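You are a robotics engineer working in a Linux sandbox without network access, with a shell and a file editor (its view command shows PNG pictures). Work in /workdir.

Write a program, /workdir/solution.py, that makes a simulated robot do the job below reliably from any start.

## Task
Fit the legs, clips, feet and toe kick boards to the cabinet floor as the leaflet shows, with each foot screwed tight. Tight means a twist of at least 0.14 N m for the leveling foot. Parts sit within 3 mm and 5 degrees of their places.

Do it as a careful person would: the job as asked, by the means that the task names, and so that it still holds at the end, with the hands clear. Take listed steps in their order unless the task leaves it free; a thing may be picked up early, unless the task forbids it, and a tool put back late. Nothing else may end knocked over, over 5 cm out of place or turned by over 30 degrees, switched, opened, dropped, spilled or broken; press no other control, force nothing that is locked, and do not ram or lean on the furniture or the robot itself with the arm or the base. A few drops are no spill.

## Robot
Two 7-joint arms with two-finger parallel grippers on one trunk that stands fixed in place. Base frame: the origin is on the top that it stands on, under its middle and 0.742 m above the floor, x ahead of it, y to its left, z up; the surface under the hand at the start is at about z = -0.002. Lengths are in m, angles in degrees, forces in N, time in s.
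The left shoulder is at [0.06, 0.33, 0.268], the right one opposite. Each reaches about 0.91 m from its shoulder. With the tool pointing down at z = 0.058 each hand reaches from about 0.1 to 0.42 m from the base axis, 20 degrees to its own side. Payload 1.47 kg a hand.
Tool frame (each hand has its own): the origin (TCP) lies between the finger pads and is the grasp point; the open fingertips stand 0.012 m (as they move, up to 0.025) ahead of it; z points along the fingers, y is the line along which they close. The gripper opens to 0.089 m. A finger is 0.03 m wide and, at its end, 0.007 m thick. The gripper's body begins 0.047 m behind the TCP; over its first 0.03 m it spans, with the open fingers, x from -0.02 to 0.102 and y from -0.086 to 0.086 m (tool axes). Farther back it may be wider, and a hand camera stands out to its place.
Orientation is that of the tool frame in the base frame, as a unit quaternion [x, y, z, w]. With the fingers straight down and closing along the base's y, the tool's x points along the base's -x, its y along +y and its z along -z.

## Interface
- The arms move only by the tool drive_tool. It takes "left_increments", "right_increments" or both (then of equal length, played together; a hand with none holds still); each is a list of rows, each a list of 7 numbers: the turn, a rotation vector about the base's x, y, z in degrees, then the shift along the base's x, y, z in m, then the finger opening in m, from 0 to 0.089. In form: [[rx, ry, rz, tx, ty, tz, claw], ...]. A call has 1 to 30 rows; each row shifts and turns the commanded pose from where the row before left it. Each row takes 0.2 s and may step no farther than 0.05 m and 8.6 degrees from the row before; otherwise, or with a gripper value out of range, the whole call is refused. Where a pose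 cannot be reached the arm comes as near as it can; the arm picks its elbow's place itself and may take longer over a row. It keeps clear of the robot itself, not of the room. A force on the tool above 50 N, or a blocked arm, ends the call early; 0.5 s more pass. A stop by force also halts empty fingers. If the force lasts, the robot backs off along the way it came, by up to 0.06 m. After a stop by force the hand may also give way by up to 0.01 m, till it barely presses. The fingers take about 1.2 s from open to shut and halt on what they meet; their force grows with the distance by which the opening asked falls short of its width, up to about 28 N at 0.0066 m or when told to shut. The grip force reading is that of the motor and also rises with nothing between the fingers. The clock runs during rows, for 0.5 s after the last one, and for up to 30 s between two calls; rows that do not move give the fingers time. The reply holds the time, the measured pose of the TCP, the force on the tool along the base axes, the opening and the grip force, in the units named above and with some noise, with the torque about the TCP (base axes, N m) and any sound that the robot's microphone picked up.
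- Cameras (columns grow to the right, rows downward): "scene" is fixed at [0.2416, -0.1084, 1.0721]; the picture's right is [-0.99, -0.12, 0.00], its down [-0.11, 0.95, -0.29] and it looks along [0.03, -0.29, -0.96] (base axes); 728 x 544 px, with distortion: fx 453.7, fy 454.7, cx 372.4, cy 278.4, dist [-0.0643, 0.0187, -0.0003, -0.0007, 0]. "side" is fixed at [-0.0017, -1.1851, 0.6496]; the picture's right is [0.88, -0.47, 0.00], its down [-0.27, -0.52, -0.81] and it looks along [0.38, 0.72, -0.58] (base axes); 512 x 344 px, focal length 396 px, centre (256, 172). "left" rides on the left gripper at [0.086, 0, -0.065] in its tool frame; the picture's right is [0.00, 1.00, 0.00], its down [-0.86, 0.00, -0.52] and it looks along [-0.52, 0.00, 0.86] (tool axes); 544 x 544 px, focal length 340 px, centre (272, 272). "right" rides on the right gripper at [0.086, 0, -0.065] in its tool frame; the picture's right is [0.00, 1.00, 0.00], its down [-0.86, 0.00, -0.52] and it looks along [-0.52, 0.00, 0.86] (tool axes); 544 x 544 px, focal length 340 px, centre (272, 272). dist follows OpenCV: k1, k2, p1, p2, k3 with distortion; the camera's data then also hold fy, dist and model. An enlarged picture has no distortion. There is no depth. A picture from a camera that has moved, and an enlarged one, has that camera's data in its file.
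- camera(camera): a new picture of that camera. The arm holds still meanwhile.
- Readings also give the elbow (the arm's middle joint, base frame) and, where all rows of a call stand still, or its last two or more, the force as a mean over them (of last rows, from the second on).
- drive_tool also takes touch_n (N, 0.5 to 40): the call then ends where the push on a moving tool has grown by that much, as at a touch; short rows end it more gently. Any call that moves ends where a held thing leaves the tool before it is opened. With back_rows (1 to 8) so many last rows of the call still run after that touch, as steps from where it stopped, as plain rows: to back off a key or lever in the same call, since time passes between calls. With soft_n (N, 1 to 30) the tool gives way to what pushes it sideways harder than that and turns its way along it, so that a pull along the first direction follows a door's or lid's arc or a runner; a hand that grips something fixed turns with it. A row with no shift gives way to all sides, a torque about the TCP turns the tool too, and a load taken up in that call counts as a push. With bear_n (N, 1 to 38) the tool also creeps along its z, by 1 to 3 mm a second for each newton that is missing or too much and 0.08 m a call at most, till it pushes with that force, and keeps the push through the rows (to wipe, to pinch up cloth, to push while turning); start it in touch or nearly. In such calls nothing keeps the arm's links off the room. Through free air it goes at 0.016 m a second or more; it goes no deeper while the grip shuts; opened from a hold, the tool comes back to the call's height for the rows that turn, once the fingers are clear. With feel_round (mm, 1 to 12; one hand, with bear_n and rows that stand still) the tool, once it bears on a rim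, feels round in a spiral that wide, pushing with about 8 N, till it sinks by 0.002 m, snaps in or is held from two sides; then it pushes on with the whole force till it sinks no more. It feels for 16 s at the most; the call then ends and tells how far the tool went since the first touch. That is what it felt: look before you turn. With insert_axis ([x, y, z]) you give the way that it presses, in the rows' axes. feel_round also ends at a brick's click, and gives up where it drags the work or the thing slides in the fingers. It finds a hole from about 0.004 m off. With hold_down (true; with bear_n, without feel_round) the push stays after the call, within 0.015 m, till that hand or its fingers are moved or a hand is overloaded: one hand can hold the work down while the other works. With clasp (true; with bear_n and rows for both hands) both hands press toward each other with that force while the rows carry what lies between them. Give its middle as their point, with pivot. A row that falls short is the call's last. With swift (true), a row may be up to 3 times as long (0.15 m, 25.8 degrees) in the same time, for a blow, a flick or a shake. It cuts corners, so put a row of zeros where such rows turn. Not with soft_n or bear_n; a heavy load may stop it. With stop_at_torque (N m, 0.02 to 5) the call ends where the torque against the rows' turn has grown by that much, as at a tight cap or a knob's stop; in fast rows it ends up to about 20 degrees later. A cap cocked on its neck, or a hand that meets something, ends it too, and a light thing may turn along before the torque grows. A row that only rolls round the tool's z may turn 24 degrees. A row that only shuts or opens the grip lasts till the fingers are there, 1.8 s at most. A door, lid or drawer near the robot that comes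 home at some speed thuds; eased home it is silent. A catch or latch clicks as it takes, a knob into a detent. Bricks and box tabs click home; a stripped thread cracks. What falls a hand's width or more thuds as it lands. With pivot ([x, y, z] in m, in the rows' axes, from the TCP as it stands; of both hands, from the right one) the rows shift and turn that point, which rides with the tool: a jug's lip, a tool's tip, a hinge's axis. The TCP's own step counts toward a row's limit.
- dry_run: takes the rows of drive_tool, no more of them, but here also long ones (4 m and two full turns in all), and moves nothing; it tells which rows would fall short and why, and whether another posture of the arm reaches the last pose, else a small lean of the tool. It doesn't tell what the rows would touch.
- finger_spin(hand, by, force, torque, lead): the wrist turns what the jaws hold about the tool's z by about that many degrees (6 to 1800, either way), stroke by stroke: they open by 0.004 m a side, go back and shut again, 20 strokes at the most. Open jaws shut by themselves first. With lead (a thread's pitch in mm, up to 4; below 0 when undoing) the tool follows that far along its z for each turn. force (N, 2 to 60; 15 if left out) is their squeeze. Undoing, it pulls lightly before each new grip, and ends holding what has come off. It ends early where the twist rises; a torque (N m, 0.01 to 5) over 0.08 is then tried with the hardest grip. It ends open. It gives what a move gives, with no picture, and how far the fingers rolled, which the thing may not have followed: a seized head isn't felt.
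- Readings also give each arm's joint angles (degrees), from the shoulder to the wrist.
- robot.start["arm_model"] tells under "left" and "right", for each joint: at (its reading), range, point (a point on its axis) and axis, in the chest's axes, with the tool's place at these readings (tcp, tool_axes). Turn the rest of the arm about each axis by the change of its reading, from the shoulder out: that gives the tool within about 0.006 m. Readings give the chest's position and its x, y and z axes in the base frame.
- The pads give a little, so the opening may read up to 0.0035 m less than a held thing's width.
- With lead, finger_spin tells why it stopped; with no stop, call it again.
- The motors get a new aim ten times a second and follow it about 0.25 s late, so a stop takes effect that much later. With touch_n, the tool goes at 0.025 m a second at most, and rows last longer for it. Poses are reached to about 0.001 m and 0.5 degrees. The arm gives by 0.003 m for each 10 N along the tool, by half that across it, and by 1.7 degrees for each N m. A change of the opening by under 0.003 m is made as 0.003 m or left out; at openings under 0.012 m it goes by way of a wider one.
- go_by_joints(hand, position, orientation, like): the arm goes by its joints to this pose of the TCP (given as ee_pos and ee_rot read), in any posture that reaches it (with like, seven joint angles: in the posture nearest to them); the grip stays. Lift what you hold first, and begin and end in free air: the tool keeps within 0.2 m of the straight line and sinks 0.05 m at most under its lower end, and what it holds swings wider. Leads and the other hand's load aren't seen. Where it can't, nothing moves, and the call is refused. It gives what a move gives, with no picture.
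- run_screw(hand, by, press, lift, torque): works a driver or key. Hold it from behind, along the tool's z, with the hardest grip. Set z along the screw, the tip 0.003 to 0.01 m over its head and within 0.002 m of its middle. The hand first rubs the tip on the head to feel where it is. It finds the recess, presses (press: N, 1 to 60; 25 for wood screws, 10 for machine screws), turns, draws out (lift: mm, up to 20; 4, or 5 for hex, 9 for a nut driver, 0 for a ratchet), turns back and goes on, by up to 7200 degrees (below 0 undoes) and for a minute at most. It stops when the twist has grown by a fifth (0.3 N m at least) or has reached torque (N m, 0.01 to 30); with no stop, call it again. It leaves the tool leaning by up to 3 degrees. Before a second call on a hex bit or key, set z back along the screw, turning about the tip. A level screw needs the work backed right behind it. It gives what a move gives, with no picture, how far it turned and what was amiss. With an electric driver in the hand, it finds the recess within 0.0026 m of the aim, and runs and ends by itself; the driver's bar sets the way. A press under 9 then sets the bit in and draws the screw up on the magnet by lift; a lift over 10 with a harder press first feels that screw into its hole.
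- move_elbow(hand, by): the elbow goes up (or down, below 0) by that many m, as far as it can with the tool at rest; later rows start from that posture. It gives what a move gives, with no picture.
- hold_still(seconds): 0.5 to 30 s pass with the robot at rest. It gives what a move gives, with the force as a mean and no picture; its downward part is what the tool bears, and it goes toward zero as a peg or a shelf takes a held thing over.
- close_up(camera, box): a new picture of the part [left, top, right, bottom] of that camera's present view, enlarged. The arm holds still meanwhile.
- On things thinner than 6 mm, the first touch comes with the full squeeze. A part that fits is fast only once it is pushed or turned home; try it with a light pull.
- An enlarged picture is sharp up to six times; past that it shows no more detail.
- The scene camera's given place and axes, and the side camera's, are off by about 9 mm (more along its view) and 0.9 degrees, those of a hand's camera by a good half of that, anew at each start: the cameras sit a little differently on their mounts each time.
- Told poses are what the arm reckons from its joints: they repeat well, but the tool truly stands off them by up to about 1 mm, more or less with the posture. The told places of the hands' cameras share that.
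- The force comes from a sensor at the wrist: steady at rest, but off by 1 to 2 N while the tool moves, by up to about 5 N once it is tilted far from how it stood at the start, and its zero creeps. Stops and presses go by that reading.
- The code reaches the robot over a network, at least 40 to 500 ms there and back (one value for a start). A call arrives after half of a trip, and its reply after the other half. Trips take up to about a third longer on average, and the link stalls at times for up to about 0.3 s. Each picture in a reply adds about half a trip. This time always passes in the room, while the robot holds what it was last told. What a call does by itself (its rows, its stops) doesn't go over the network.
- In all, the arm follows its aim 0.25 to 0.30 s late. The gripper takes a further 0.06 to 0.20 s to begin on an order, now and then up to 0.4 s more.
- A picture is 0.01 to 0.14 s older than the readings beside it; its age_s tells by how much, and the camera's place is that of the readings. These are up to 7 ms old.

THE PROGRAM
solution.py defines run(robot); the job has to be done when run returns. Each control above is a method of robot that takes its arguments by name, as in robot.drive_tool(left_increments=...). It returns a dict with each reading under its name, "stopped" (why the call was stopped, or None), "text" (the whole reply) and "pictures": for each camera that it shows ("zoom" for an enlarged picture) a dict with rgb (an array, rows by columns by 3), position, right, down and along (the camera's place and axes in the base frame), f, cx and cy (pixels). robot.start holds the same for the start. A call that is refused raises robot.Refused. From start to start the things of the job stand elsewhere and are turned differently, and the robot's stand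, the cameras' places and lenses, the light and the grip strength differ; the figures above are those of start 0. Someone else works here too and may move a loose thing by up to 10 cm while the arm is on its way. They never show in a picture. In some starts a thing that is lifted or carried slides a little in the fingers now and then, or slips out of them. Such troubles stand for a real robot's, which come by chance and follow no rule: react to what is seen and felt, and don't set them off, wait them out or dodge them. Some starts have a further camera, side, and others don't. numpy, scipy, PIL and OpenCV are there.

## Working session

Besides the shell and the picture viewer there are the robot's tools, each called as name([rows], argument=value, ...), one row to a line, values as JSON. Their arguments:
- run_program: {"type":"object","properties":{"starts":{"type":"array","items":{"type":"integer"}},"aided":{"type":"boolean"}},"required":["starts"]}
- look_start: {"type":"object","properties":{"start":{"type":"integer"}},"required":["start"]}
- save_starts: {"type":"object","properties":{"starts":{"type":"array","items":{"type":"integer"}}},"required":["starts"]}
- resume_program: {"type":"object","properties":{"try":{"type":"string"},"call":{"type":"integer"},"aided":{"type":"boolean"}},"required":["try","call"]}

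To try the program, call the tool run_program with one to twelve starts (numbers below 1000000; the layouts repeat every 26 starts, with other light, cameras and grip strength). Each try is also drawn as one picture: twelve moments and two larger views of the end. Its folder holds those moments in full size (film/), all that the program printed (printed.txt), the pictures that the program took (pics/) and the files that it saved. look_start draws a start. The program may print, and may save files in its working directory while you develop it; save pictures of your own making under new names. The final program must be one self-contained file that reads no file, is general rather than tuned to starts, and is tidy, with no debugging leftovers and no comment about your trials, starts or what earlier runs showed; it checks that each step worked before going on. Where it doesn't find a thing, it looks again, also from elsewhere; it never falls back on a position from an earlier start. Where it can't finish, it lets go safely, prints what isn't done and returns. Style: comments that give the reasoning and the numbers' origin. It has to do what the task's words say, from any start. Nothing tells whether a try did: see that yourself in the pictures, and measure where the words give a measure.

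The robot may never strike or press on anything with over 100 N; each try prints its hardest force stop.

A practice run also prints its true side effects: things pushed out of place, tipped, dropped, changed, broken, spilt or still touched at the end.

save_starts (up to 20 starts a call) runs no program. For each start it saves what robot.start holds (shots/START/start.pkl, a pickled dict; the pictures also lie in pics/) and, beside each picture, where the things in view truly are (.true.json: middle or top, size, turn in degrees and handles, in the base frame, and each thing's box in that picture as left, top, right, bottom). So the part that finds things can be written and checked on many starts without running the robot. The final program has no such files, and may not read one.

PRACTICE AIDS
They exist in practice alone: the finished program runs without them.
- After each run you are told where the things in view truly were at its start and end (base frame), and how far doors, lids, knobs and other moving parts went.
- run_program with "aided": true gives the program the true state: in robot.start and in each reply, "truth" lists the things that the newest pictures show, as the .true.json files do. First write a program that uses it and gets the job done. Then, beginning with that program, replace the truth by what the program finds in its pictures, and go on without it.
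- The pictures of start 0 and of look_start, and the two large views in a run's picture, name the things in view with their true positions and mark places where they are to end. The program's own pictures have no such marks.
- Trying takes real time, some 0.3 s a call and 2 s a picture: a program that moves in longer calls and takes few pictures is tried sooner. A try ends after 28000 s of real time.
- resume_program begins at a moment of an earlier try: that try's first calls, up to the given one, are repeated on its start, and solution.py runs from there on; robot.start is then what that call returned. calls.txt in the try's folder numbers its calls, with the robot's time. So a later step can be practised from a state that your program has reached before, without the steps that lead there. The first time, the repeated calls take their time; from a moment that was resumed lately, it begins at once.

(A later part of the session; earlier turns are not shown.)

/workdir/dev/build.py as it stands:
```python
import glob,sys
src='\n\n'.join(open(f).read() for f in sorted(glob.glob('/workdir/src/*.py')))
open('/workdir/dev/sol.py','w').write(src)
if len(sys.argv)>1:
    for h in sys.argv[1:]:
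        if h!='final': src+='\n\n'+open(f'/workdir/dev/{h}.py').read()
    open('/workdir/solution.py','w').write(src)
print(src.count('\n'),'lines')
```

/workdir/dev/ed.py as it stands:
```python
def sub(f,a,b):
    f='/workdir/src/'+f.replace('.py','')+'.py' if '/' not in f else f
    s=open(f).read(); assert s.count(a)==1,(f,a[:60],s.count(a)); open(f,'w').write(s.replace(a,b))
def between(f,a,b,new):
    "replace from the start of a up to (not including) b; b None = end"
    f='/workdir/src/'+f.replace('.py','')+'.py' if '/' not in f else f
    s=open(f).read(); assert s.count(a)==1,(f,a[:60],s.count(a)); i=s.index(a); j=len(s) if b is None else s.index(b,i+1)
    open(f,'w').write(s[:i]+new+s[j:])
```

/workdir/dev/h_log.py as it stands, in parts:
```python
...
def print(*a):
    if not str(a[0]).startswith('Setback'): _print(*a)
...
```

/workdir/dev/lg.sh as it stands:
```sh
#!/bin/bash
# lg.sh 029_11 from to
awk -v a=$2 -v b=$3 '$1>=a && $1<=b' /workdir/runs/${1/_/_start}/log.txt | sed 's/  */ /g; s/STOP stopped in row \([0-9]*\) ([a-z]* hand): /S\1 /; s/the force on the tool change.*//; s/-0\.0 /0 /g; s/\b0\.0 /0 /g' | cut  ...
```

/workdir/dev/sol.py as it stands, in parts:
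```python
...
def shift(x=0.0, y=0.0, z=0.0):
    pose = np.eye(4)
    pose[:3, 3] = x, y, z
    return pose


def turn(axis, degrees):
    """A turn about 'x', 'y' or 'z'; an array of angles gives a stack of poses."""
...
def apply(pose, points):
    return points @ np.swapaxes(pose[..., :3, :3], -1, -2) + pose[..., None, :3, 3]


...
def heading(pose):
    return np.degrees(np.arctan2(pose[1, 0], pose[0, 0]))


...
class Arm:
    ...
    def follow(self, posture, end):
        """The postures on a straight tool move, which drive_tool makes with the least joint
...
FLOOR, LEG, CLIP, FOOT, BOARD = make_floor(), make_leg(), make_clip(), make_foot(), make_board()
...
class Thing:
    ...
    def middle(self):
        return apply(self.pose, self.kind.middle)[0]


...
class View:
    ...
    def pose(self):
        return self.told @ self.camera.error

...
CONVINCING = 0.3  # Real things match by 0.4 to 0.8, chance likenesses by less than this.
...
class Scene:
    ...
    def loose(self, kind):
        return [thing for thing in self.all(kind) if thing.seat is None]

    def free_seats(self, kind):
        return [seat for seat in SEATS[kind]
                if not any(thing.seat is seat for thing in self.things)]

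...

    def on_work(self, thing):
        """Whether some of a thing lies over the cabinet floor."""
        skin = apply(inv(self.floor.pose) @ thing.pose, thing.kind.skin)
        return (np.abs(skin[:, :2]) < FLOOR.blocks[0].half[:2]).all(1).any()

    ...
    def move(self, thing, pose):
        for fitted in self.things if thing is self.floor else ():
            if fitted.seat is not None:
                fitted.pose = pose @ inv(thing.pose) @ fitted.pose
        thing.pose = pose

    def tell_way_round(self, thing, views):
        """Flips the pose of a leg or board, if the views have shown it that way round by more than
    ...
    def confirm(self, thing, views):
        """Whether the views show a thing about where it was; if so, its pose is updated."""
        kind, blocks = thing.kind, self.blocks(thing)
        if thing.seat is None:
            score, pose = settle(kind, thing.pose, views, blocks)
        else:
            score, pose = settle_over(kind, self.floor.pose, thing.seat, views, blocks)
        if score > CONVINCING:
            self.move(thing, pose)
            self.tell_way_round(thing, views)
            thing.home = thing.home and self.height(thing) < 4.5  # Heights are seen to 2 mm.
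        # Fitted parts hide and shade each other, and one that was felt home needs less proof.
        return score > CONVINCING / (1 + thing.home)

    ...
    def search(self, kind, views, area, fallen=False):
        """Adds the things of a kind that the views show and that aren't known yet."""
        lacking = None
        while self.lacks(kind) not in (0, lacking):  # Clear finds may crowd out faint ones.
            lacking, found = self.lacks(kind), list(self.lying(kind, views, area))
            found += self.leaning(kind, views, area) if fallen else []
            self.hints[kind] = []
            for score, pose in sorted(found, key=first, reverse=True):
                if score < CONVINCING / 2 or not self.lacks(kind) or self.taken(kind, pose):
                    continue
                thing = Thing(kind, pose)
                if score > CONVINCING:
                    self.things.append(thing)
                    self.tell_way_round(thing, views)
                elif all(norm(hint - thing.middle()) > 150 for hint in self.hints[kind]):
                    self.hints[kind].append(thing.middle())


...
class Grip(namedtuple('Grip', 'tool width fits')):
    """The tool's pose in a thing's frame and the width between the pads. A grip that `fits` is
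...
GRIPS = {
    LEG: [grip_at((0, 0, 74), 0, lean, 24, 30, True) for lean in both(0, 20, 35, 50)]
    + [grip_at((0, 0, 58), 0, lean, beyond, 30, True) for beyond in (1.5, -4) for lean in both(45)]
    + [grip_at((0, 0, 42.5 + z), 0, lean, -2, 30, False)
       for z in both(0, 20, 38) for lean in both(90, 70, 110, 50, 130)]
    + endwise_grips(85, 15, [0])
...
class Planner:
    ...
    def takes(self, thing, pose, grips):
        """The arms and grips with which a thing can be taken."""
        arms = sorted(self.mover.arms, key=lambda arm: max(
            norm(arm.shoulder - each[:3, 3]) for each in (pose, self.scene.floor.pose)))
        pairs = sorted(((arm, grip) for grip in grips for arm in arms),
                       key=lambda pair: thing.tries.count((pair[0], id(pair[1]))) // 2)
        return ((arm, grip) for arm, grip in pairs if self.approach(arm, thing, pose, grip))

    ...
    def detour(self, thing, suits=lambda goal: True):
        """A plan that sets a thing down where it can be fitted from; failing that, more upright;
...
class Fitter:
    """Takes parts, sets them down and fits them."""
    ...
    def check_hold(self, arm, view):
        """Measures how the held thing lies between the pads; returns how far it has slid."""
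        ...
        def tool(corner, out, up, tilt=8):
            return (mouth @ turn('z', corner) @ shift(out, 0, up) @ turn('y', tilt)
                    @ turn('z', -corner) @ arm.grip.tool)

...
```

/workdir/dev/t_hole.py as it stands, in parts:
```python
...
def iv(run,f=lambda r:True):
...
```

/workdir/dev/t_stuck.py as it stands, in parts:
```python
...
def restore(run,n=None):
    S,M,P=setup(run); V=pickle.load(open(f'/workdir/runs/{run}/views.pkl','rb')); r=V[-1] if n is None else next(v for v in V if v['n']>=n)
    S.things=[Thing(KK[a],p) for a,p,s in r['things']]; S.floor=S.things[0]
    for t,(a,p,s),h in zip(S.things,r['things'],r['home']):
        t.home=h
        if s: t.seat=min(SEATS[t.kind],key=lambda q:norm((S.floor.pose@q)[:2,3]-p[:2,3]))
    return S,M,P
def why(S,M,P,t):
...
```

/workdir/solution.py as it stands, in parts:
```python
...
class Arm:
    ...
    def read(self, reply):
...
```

```bash
cd /workdir && dev/lg.sh 045_269 119 143 | cut -c1-200; cat src/50_motion.py
```

```text
119 confirm cabinet floor True m0.76 step 0.4 0.1 0 0 0 0 
119 confirm leg True m0.50 step 0.1 -0.1 0.5 0 0 0 
119 == fit_part left leg[202.6 351.2 -5.4|-0.9 t0.0] g1 [90.0 52.3 21.0|0 t0.0]
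120 l go [311.9 297.1 323.5|34.1 t24.1] F 0.1 -0.3 0.3 T-0.03 w46.1 
121 l go [208.1 313.9 418.8|-38.4 t39.0] F 0.2 -0.2 0 T-0.02 w46.1 
122 REFUSED go_by_joints it found no way there; nothing moved from 42.1 -39.9 -4.0 122.1 -24.8 131.4 71.0 to 80.4 -75.9 -28.2 161.7 -33.6 11
122 !! SETBACK go_by_joints was refused: it found no way there; nothing moved
123 REFUSED go_by_joints it found no way there; nothing moved from 42.1 -39.9 -4.0 122.1 -24.8 131.4 71.0 to 90.4 -82.3 -25.9 156.7 -39.6 11
123 !! SETBACK go_by_joints was refused: it found no way there; nothing moved
124 REFUSED go_by_joints it found no way there; nothing moved from 42.1 -39.9 -4.0 122.1 -24.8 131.4 71.0 to 98.3 -81.4 -29.4 142.4 -33.0 12
124 !! SETBACK go_by_joints was refused: it found no way there; nothing moved
125 l go [229.4 367.1 242.9|-79.5 t14.8] F -0.1 -0.2 0 T0.00 w46.1 
126 REFUSED go_by_joints it found no way there; nothing moved from 74.5 -69.9 -25.9 155.2 -31.8 105.3 142.5 to 80.4 -75.9 -28.2 161.7 -33.6 
126 !! SETBACK go_by_joints was refused: it found no way there; nothing moved
127 REFUSED go_by_joints it found no way there; nothing moved from 74.5 -69.9 -25.9 155.2 -31.8 105.3 142.5 to 81.6 -77.2 -28.2 159.3 -36.2 
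127 !! SETBACK go_by_joints was refused: it found no way there; nothing moved
128 REFUSED go_by_joints it found no way there; nothing moved from 74.5 -69.9 -25.9 155.2 -31.8 105.3 142.5 to 82.3 -80.5 -22.9 157.5 -43.0 
128 !! SETBACK go_by_joints was refused: it found no way there; nothing moved
128 !! SETBACK the left arm has no clear way
129 l go [245.6 166.1 443.4|-114.7 t45.8] F 0.2 -0.2 0 T-0.03 w46.1 
130 l go [230.2 222.2 291.8|-90.1 t20.0] F 0 -0.1 0 T0.00 w46.1 
133 l go [263.7 367.9 323.3|0.1 t0.0] F 0 -0.3 0.2 T-0.01 w46.1 
136 l go [228.2 512.2 291.9|90.2 t20.3] F 0.5 0.8 -0.7 T-0.03 w46.1 
139 l go [195.2 366.4 323.6|179.9 t0.2] F 0 0 0.1 T-0.01 w46.1 
141 confirm cabinet floor True m0.63 step -0.4 1.9 0 0 0 -0.1 
141 confirm board True m0.54 step 0.5 -0.1 0 0 0 -0.3 
141 confirm leg True m0.59 step 0 1.1 0 0 0 0.8 
141 confirm leg True m0.63 step 0.2 0.8 0 0 0 0.2 
141 refresh 4 views; gone new
141 == fit_part left leg[202.6 352.3 -5.4|0 t0.0] g2 [90.0 52.3 21.0|0 t0.0]
142 l go [203.0 352.4 208.5|0 t20.1] F 0.2 0 0.4 T-0.01 w46.1 
# ---------------------------------------------------------------- moving

# The least clearances. The tool reaches a pose to 1 mm and things are located to about 1 mm; the
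# elbow gets only to within some degrees of the posture asked; and the robot refuses to bring a
# hand any nearer to its own links.
HAND_ROOM, ARM_ROOM, SELF_ROOM = 2.5, 15.0, 12.0
TRAVEL_ROOM = 22.0  # Extra on long moves, which cut corners.
# The arms' columns as the robot reckons them, sized from where dry_run refuses to go.
COLUMNS = [cylinder(*size, 60, y) for y in (-330, 330)
           for size in ((116, 0, 300), (143, 34, 100), (126, 100, 160))]


def elbow_up(postures):
    """Postures with the elbow low, at the side or behind, are hard to get into and out of."""
    return (np.abs(postures[:, 2]) < 70) & (postures[:, 1] > -80)


class Mover:
    """Moves the arms clear of the things in the scene; the robot itself doesn't."""

    def __init__(self, robot, scene):
        self.robot, self.scene = robot, scene
        self.arms = [Arm('right', -1), Arm('left', 1)]
        self.busy = self.arms[0]  # The one that moved last.
        self.random = np.random.default_rng(0)
        for arm in self.arms:
            arm.read(robot.start)

    def other(self, arm):
        return self.arms[arm is self.arms[0]]

    def call(self, control, **arguments):
        try:
            reply = getattr(self.robot, control)(**arguments)
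        except self.robot.Refused as refusal:
            raise Refusal(f'{control} was refused: {refusal}') from None
        for arm in self.arms if 'left_ee_pos' in reply else ():
            arm.read(reply)
        for arm in self.arms:
            if arm.held and (arm.width < arm.grip.width / 2
                             or 'left the tool' in (reply.get('stopped') or '')):
                lost, arm.held = arm.held, None
                self.scene.things.remove(lost)
                raise Setback(f'a {lost.kind.name} slipped out of the fingers')
            if arm.held:
                arm.held.pose = arm.tool @ inv(arm.grip.tool)
        return reply

    def drive(self, arm, *ends, pace=25.0, swing=8.0, **guards):
        """Straight tool moves through these poses, `pace` mm or `swing` degrees a row at most.
        Returns whether one of the guards (options of drive_tool) ended them."""
        rows = []
        for start, end in zip((arm.tool, *ends), ends):
            step = step_to(start, end)
            count = int(max(norm(step[:3]) / pace, norm(step[3:]) / swing) - 1e-6) + 1
            rows += [np.r_[step[3:] / count, step[:3] / count / 1000, arm.opening / 1000]] * count
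        for i in range(0, len(rows), 30):
            increments = {f'{arm.name}_increments': np.round(rows[i:i + 30], 6).tolist()}
            stopped = self.call('drive_tool', **increments, **guards)['stopped']
            if stopped and not guards:
                raise Setback(stopped)
            if stopped:
                return True
        return False

    def rise(self, arm, height, **options):
        return self.drive(arm, shift(z=height) @ arm.tool, **options)

    def lift_clear(self, arm):
        """Goes straight up till the hand and its load are above all things on the table."""
        height = self.scene.table + 150 - apply(arm.tool, arm.load()[:, :3])[:, 2].min()
        if self.room(arm, arm.joints, arm.load(), self.scene.unseen) < 0:
            height = max(height, 60)
        if height > 0:
            self.rise(arm, height, pace=12)

    def roll(self, arm, angle, **options):
        """Turns the tool about the upright through it, anticlockwise from above."""
        count = int(np.ceil(abs(angle) / options['swing']))
        return self.drive(arm, *[moved(arm.tool, [0, 0, 0, 0, 0, angle * (i + 1) / count])
                                 for i in range(count)], **options)

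    def fingers(self, arm, opening):
        arm.opening = opening
        self.drive(arm, arm.tool)

    def room(self, arm, postures, balls, blocks, now=False):
        """For each posture, the clearance to spare with these balls in the hand. The other arm is
        taken as it stands `now`, or else as parked."""
        frames = arm.frames(postures)
        hand = apply(frames[:, 6], balls[:, :3]), balls[:, 3]
        other = self.other(arm)
        there = other.frames(other.joints if now else other.parked)
        other_balls = hand_balls(WIDEST)[::3]
        other_hand = apply(there[:, 6], other_balls[:, :3]), other_balls[:, 3]
        links = arm.shells(frames, range(1, 6))
        wrist, shoulder = arm.shells(frames, (4, 5)), arm.shells(frames, (0, 1))
        own = np.min([clearance(*hand, COLUMNS),
                      ball_gap(*hand, *arm.shells(frames, range(1, 5))),
                      ball_gap(*wrist, *shoulder) - SELF_ROOM,
                      ball_gap(*hand, *other.shells(there)) - FAR / 2,
                      ball_gap(*links, *other.shells(there)) - FAR,
                      ball_gap(*links, *other_hand) - FAR], 0)
        return np.min([own - SELF_ROOM, clearance(*links, blocks) - ARM_ROOM,
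                       clearance(*hand, blocks) - HAND_ROOM], 0)

    def room_to(self, arm, tool):
        """The clearance to spare at the end of a straight move from where the arm is."""
        path = arm.follow(arm.joints, tool)
        if path is None:
            return -FAR
        return self.room(arm, path[-1], hand_balls(arm.width), self.scene.obstacles(arm.held))[0]

    def gets_through(self, arm, posture, tools, balls, blocks):
        """Through how many of these poses straight moves get the tool, from this posture."""
        postures = [posture]
        for tool in tools:
            path = arm.follow(postures[-1], tool)
            if path is None:
                break
            postures.append(path[-1])
        room = self.room(arm, postures, balls, blocks)
        return int(np.argmin(np.r_[room[1:] >= min(room[0], 0), False]))

    def reach(self, arm, poses, balls, blocks):
        """A joint path for a straight move from the first pose to the last, and the clearance that
        it has to spare; or None. It is worked out backward, since the end is the tight part."""
        postures = arm.postures(poses[-1])
        postures = postures[elbow_up(postures)]
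        # With joints 3 and 5 near zero the elbow is highest and the wrist far from its stops.
        strain = (np.abs(postures) @ [0.05, 0, 0.3, 0, 0.1, 0, 0]
                  + np.maximum(np.abs(postures[:, [3, 6]]) - [172, 150], 0) @ [3, 1])
        for batch in np.array_split(np.argsort(strain), len(strain) // 50 + 1):
            room = self.room(arm, postures[batch], balls, blocks) if len(batch) else batch
            order = np.argsort(strain[batch] - 2 * np.minimum(room, TRAVEL_ROOM))
            for posture in postures[batch[order[room[order] >= 0]]][:20:4]:
                path = arm.follow(posture, poses[0])
                spare = -1 if path is None else self.room(arm, path, balls, blocks).min()
                if (spare >= 0 and elbow_up(path).all()
                        and all(np.abs(path[-1] - each).max() > 15 for each in arm.refused)):
                    return path[::-1], spare
        return None

    def waypoints(self, arm, goal):
        """Random postures through which the way to `goal` may lead, all with the tool downward:
        some with the hand just above the straight line, and many with it higher up."""
        nodes = arm.joints + self.random.choice([0, 0.5, 1], (240, 1)) * (goal - arm.joints)
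        nodes += (self.random.normal([0, -15, 0, -25, 0, 35, 0], [20, 20, 10, 25, 20, 25, 40],
                                     nodes.shape) * self.random.uniform(0.2, 1.2, (240, 1)))
        nodes = list(np.clip(nodes, LOWEST + 10, HIGHEST - 10))
        between = np.linspace(arm.joints, goal, 120)
        tools = arm.frames(between)[:, 6]
        tools[:, :3, 3] = self.random.normal(np.linspace(*tools[[0, -1], :3, 3], 120) + [0, 0, 40],
                                             [70, 70, 25])
        for near, tool in zip(between, tools) if arm.held else ():
            postures = arm.postures(tool)
            nodes += list(postures[np.argsort(norm(postures - near, axis=1))[:1]])
        return np.array(nodes)[arm.frames(nodes)[:, 6, 2, 2] < -0.5]

    def route(self, arm, goal, straight):
        """The postures to pass on the way to `goal`: none if it may go `straight` and can, else the
        shortest clear chain of waypoints."""
        start, balls = arm.joints, arm.load()
        tools = arm.frames([start, goal])[:, 6]
        lowest = apply(tools, balls[:, :3])[..., 2].min()
        blocks = self.scene.skyline(arm.held, top=lowest - TRAVEL_ROOM)
        room = functools.partial(self.room, arm, balls=balls, blocks=blocks, now=True)
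        ends = room([start, goal])

        def clear(a, b):
            way = np.linspace(a, b, int(np.abs(b - a).max() / 3) + 2)
            # A tight end is left gradually: a quarter mm more for each degree away from it.
            needed = [spare - 3 + np.abs(way - end).max(1) / 4
                      for end, spare in zip((start, goal), ends)]
            return (room(way) >= np.minimum(np.min(needed, 0), TRAVEL_ROOM)).all()

        if straight and clear(start, goal):
            return [goal]
        nodes = self.waypoints(arm, goal)
        nodes = np.vstack([start, goal, nodes[room(nodes) > min(TRAVEL_ROOM, ends.min() + 10)]])
        # A stop on the way takes as long as 40 degrees of travel. A part is carried low, so that
        # it doesn't bounce far if it slips: each mm of extra height counts as a degree.
        costs = np.abs(nodes[:, None] - nodes).max(2) + 40
        if arm.held:
            costs += np.maximum(arm.frames(nodes)[:, 6, 2, 3] - tools[:, 2, 3].max(), 0)
        costs[0, 1] = costs[1, 0] = np.inf
        checked = set()
        while len(checked) < 400:
            before = dijkstra(costs, indices=1, return_predecessors=True)[1]
            chain = [0]
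            while chain[-1] > 1 or len(chain) == 1:
                chain.append(before[chain[-1]])
            if chain[-1] < 0:
                break
            for a, b in zip(chain, chain[1:]):
                if (a, b) not in checked:
                    checked.add((a, b))
                    if not clear(nodes[a], nodes[b]):
                        costs[a, b] = costs[b, a] = np.inf
                        break
            else:
                return list(nodes[chain[1:]])
        return None

    def swing_through(self, arm, stops):
        """Goes by the joints through these postures; False if the robot refuses one."""
        while stops:
            tools = arm.frames(np.linspace(arm.joints, stops[0], 9))[:, 6]
            way = tools[:, :3, 3]
            # go_by_joints takes another way if the tool strays 200 mm or sags 50 mm on this one,
            # and it carries nothing while a joint turns by much more than half a turn.
            strays = norm(np.cross(way - way[0], unit(way[-1] - way[0])), axis=1).max()
            if (strays > 150 or way[:, 2].min() < way[[0, -1], 2].min() - 35
                    or np.abs(stops[0] - arm.joints).max() > 180):
                stops.insert(0, (arm.joints + stops[0]) / 2)
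                continue
            try:
                reply = self.call(
                    'go_by_joints', hand=arm.name, position=(way[-1] / 1000).tolist(),
                    orientation=Rotation.from_matrix(tools[-1, :3, :3]).as_quat().tolist(),
                    like=(stops.pop(0) * arm.signs).tolist())
            except Refusal:
                return False
            if reply['stopped']:
                raise Setback(reply['stopped'])
        return True

    def travel(self, arm, goal):
        """Brings an arm to a posture, with whatever its hand holds. An idle arm makes way."""
        if goal is not arm.parked and not self.other(arm).held:
            self.park(self.other(arm))
        self.busy = arm
        for attempt in range(6):
            stops = self.route(arm, goal, straight=not attempt)
            if stops and self.swing_through(arm, stops):
                self.call('hold_still', seconds=0.5)  # The arm is not quite at rest yet.
                return
        arm.refused.append(goal)
        raise Refusal(f'the {arm.name} arm has no clear way')

    def park(self, arm):
        if apart(arm.tool, arm.frames(arm.parked)[0, 6]) > 20:
            self.travel(arm, arm.parked)
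```

```bash
cd /workdir && cat > /tmp/e.py <<'EOF'
from ed import *
sub('45_scene','''    def on_work(self, thing):''','''    def upon_table(self, kind, pose):
        """A fit may sink a thing into the table by a mm or two, where no finger could follow."""
        return shift(z=max(self.table - apply(pose, kind.skin)[:, 2].min(), 0)) @ pose

    def on_work(self, thing):''')
sub('45_scene','''            self.move(thing, pose)
            self.tell_way_round(thing, views)''','''            self.move(thing, self.upon_table(kind, pose))
            self.tell_way_round(thing, views)''')
sub('45_scene','''                thing = Thing(kind, pose)
                if score > CONVINCING:''','''                thing = Thing(kind, self.upon_table(kind, pose))
                if score > CONVINCING:''')
EOF
PYTHONPATH=dev python3 /tmp/e.py; python3 dev/build.py h_log; cat > /tmp/t2.py <<'EOF'
import sys; sys.path.insert(0,'/workdir/dev')
from t_stuck import *
S,M,P=restore('045_start269',280)
t=min(S.loose(CLIP),key=lambda t:norm(t.middle()[:2]-[125,-213])); print(t.pose[:3,3],S.table,P.detour(t) is not None)
t.pose=S.upon_table(CLIP,t.pose); print(t.pose[:3,3],P.detour(t) is not None)
for o in S.things: 
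    d=S.upon_table(o.kind,o.pose)[2,3]-o.pose[2,3]
    if d>.01: print(o.kind.name,d)
# check_hold on logged views
from t_hole import iv
class A: pass
F=Fitter(S,M,None,P)
for v in iv('045_start275',lambda r:r['held'] is not None):
    a=A(); a.held=v.S.things[v.rec['held']]; a.tool=v.rec['tool']; a.held.pose=a.tool@v.rec['hold']; a.grip=Grip(*v.rec['grip']); a.width=a.grip.width
    try: print(v.rec['n'],a.held.kind.name[0],'%.1f'%F.check_hold(a,v),end='; ')
    except Setback as e: print(v.rec['n'],e)
EOF
python3 /tmp/t2.py
```

```text
2359 lines
[ 123.91 -214.54   -7.33] -5.369027900310419 False
[ 123.91 -214.54   -5.26] False
foot 2.1872813017337975
108 l 1.4; 110 l 0.3; 128 l 1.5; 130 l 0.2; 148 l 2.0; 150 l 0.0; 170 l 0.1; 172 l 0.1; 190 c 0.4; 192 c 0.2; 212 c 0.2; 214 c 0.2; 234 c 0.4; 236 c 0.5; 256 c 1.2; 258 c 0.3; 278 f 0.1; 280 f 1.1; 341 f 0.3; 343 f 0.1; 434 f 1.0; 436 f 2.2; 584 f 0.1; 586 f 0.1; 648 b 0.2; 651 b 0.2; 680 b 0.0; 725 b 0.2; 727 b 0.1; 745 b 0.1; 774 b 0.1; 809 b 0.2; 812 b 0.2; 814 b 0.1; 
```

```bash
cd /workdir && cat > /tmp/t2.py <<'EOF'
import sys; sys.path.insert(0,'/workdir/dev')
from t_stuck import *
S,M,P=restore('045_start269',280)
t=min(S.loose(CLIP),key=lambda t:norm(t.middle()[:2]-[125,-213]))
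why(S,M,P,t)
t.pose=S.upon_table(CLIP,t.pose); why(S,M,P,t)
t.pose=shift(125.6,-213.5,-5.4)@turn('z',-152.9); why(S,M,P,t)
for o in S.things:
    if norm(o.middle()-t.middle())<220: print(o.kind.name,o.pose[:3,3],heading(o.pose))
EOF
python3 /tmp/t2.py; ls runs/045_start269 runs/045_start269/film | head -30
```

```text
Still running in the background as job /tmp/bash_jobs.1000/0fdb3641018d (pid 18184).
```

```bash
cat /tmp/bash_jobs.1000/0fdb3641018d/stdout /tmp/bash_jobs.1000/0fdb3641018d/stderr; top -bn1 | head -12; which py-spy
```

```text
top - 14:04:35 up 15:25,  0 users,  load average: 1.03, 1.00, 0.84
Tasks: 82 total, 2 running, 80 sleep, 0 d-sleep, 0 stopped, 0 zombie
%Cpu(s): 48.8 us,  2.3 sy,  0.0 ni, 46.5 id,  0.0 wa,  0.0 hi,  0.0 si,  2.3 st 
MiB Mem :   3984.7 total,   3278.3 free,    498.1 used,    458.5 buff/cache     
MiB Swap:      0.0 total,      0.0 free,      0.0 used.   3486.6 avail Mem 

  PID USER      PR  NI    VIRT    RES    SHR S  %CPU  %MEM     TIME+ COMMAND
18187 agent     20   0  569764 181016  53768 R  99.1   4.4   9:46.42 python3.13
    1 root      10 -10   68296  15192   9976 S   0.0   0.4   5:08.10 process_a+
    2 root      20   0       0      0      0 S   0.0   0.0   0:00.01 kthreadd
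    3 root      20   0       0      0      0 S   0.0   0.0   0:00.00 pool_work+
    4 root       0 -20       0      0      0 I   0.0   0.0   0:00.00 kworker/R+
which: no py-spy in (/usr/local/sbin:/usr/local/bin:/usr/sbin:/usr/bin:/sbin:/bin)
```

```bash
cd /workdir && kill -INT 18187; sleep 2; cat /tmp/bash_jobs.1000/0fdb3641018d/stdout | cut -c1-200; grep -A1 "File" /tmp/bash_jobs.1000/0fdb3641018d/stderr | grep File | head; tail -1 runs/045_start269/log.txt; tail -qn1 runs/04[45]*/log.txt
```

```text
g93 spin 0 col 0.2 blocks -0.3 foot [ -0.3 -11.1] fits False w 60.9 [10.4  -4.58 27.82] [ 0.    0.57 -0.82]
g82 spin 0 col 0.2 blocks -0.3 board [ -0.3 -11.1] fits False w 60.9 [10.4  -4.58 27.82] [ 0.    0.57 -0.82]
g72 spin 0 col 4.3 blocks -0.5 board [ -0.5 -12.1] fits False w 60.9 [10.4  -9.49 27.34] [ 0.    0.42 -0.91]
g75 spin 0 col 4.3 blocks -0.5 board [-0.5 -7.2] fits False w 60.9 [10.4  -9.49 27.34] [-0.    0.42 -0.91]
g98 spin 0 col -1.3 blocks -0.2 foot [ -1.3 -13. ] fits False w 60.9 [10.4  -2.52 27.52] [ 0.    0.71 -0.71]
g91 spin 0 col -3.4 blocks -0.5 board [ -3.4 -14.9] fits False w 60.9 [10.4   0.51 27.34] [-0.    0.42 -0.91]
[]
direct 0s None
detour 2s None
towing 254s None
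runs/045_start269:
calls.txt
film
film.png
log.txt
pics
printed.txt
solution.py
views.pkl

runs/045_start269/film:
00_0s.png
01_49s.png
02_85s.png
03_169s.png
04_236s.png
05_367s.png
06_514s.png
07_782s.png
08_915s.png
09_1126s.png
10_1318s.png
11_1578s.png
  File "/tmp/t2.py", line 5, in <module>
  File "/workdir/dev/t_stuck.py", line 23, in why
  File "/workdir/dev/sol.py", line 1820, in clearing
  File "/workdir/dev/sol.py", line 1843, in towing
  File "/workdir/dev/sol.py", line 1718, in can_take
  File "/workdir/dev/sol.py", line 1715, in <genexpr>
  File "/workdir/dev/sol.py", line 1703, in approach
  File "/workdir/dev/sol.py", line 1686, in approaches
  File "/workdir/dev/sol.py", line 1232, in reach
  File "/workdir/dev/sol.py", line 1196, in room
 764 1578.2 end real 3858 cpu 1820
 822 1575.5 end real 2365 cpu 164
 652 1443.4 end real 2171 cpu 137
 766 1777.2 end real 2509 cpu 147
 744 1531.2 end real 2269 cpu 127
 695 1382.7 end real 2088 cpu 139
 642 1222.7 end real 1893 cpu 107
 565 1245.7 end real 1749 cpu 80
 719 1409.9 end real 2092 cpu 129
 638 1517.7 end real 2217 cpu 116
 703 1469.5 end real 2246 cpu 160
 764 1578.2 end real 3858 cpu 1820
 636 1484.4 end real 2040 cpu 119
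 621 1254.1 end real 1842 cpu 111
 583 1170.3 end real 1730 cpu 93
 814 1441.9 end real 1900 cpu 191
 665 1418.0 end real 1990 cpu 139
 845 1760.6 end real 2282 cpu 98
 608 1401.1 end real 1975 cpu 105
 668 1303.1 end real 1822 cpu 89
 673 1351.3 end real 1906 cpu 126
```

```bash
cd /workdir && cat > /tmp/t2.py <<'EOF'
import sys; sys.path.insert(0,'/workdir/dev')
from t_stuck import *
S,M,P=restore('045_start269',280)
t=min(S.loose(CLIP),key=lambda t:norm(t.middle()[:2]-[125,-213]))
print([(o.kind.name,o.pose[:3,3].round().tolist()) for o in S.loose(CLIP)],len(S.free_seats(CLIP)))
for pose in S.upon_table(CLIP,t.pose),shift(125.6,-213.5,-5.4)@turn('z',-152.9),shift(121,-219,-5.4)@turn('z',-152.9):
  t.pose=pose
  print([(a.name,[i for i,q in enumerate(GRIPS[CLIP]) if q is g]) for a,g in P.takes(t,t.pose,GRIPS[CLIP])])
  for f in P.detour,P.towing:
        t0=time.time(); p=f(t); print(f.__name__,'%.0fs'%(time.time()-t0),p and (p.thing.kind.name,p.arm.name,p.goal[:3,3],p.goal[2,:3]),flush=True)
EOF
timeout 500 python3 -u /tmp/t2.py
```

```text
[('clip', [124.0, -215.0, -7.0]), ('clip', [377.0, 125.0, 130.0])] 2
[]
detour 2s None
towing 5s ('clip', 'right', array([ 138.91, -214.54,   -5.26]), array([0., 0., 1.]))
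[('right', [72]), ('right', [75])]
detour 2s ('clip', 'right', array([102.68, 105.46,  -5.37]), array([0., 0., 1.]))
towing 1s None
[]
detour 1s None
towing 16s ('clip', 'right', array([ 124.88, -204.51,   -5.4 ]), array([0., 0., 1.]))
```

```bash
cd /workdir && python3 dev/build.py h_log && python3 -c "import ast;ast.parse(open('solution.py').read())" && du -sh runs && df -h /workdir | tail -1
```

```text
2359 lines
12G	runs
/dev/vda        252G   14G   68G  17% /
```

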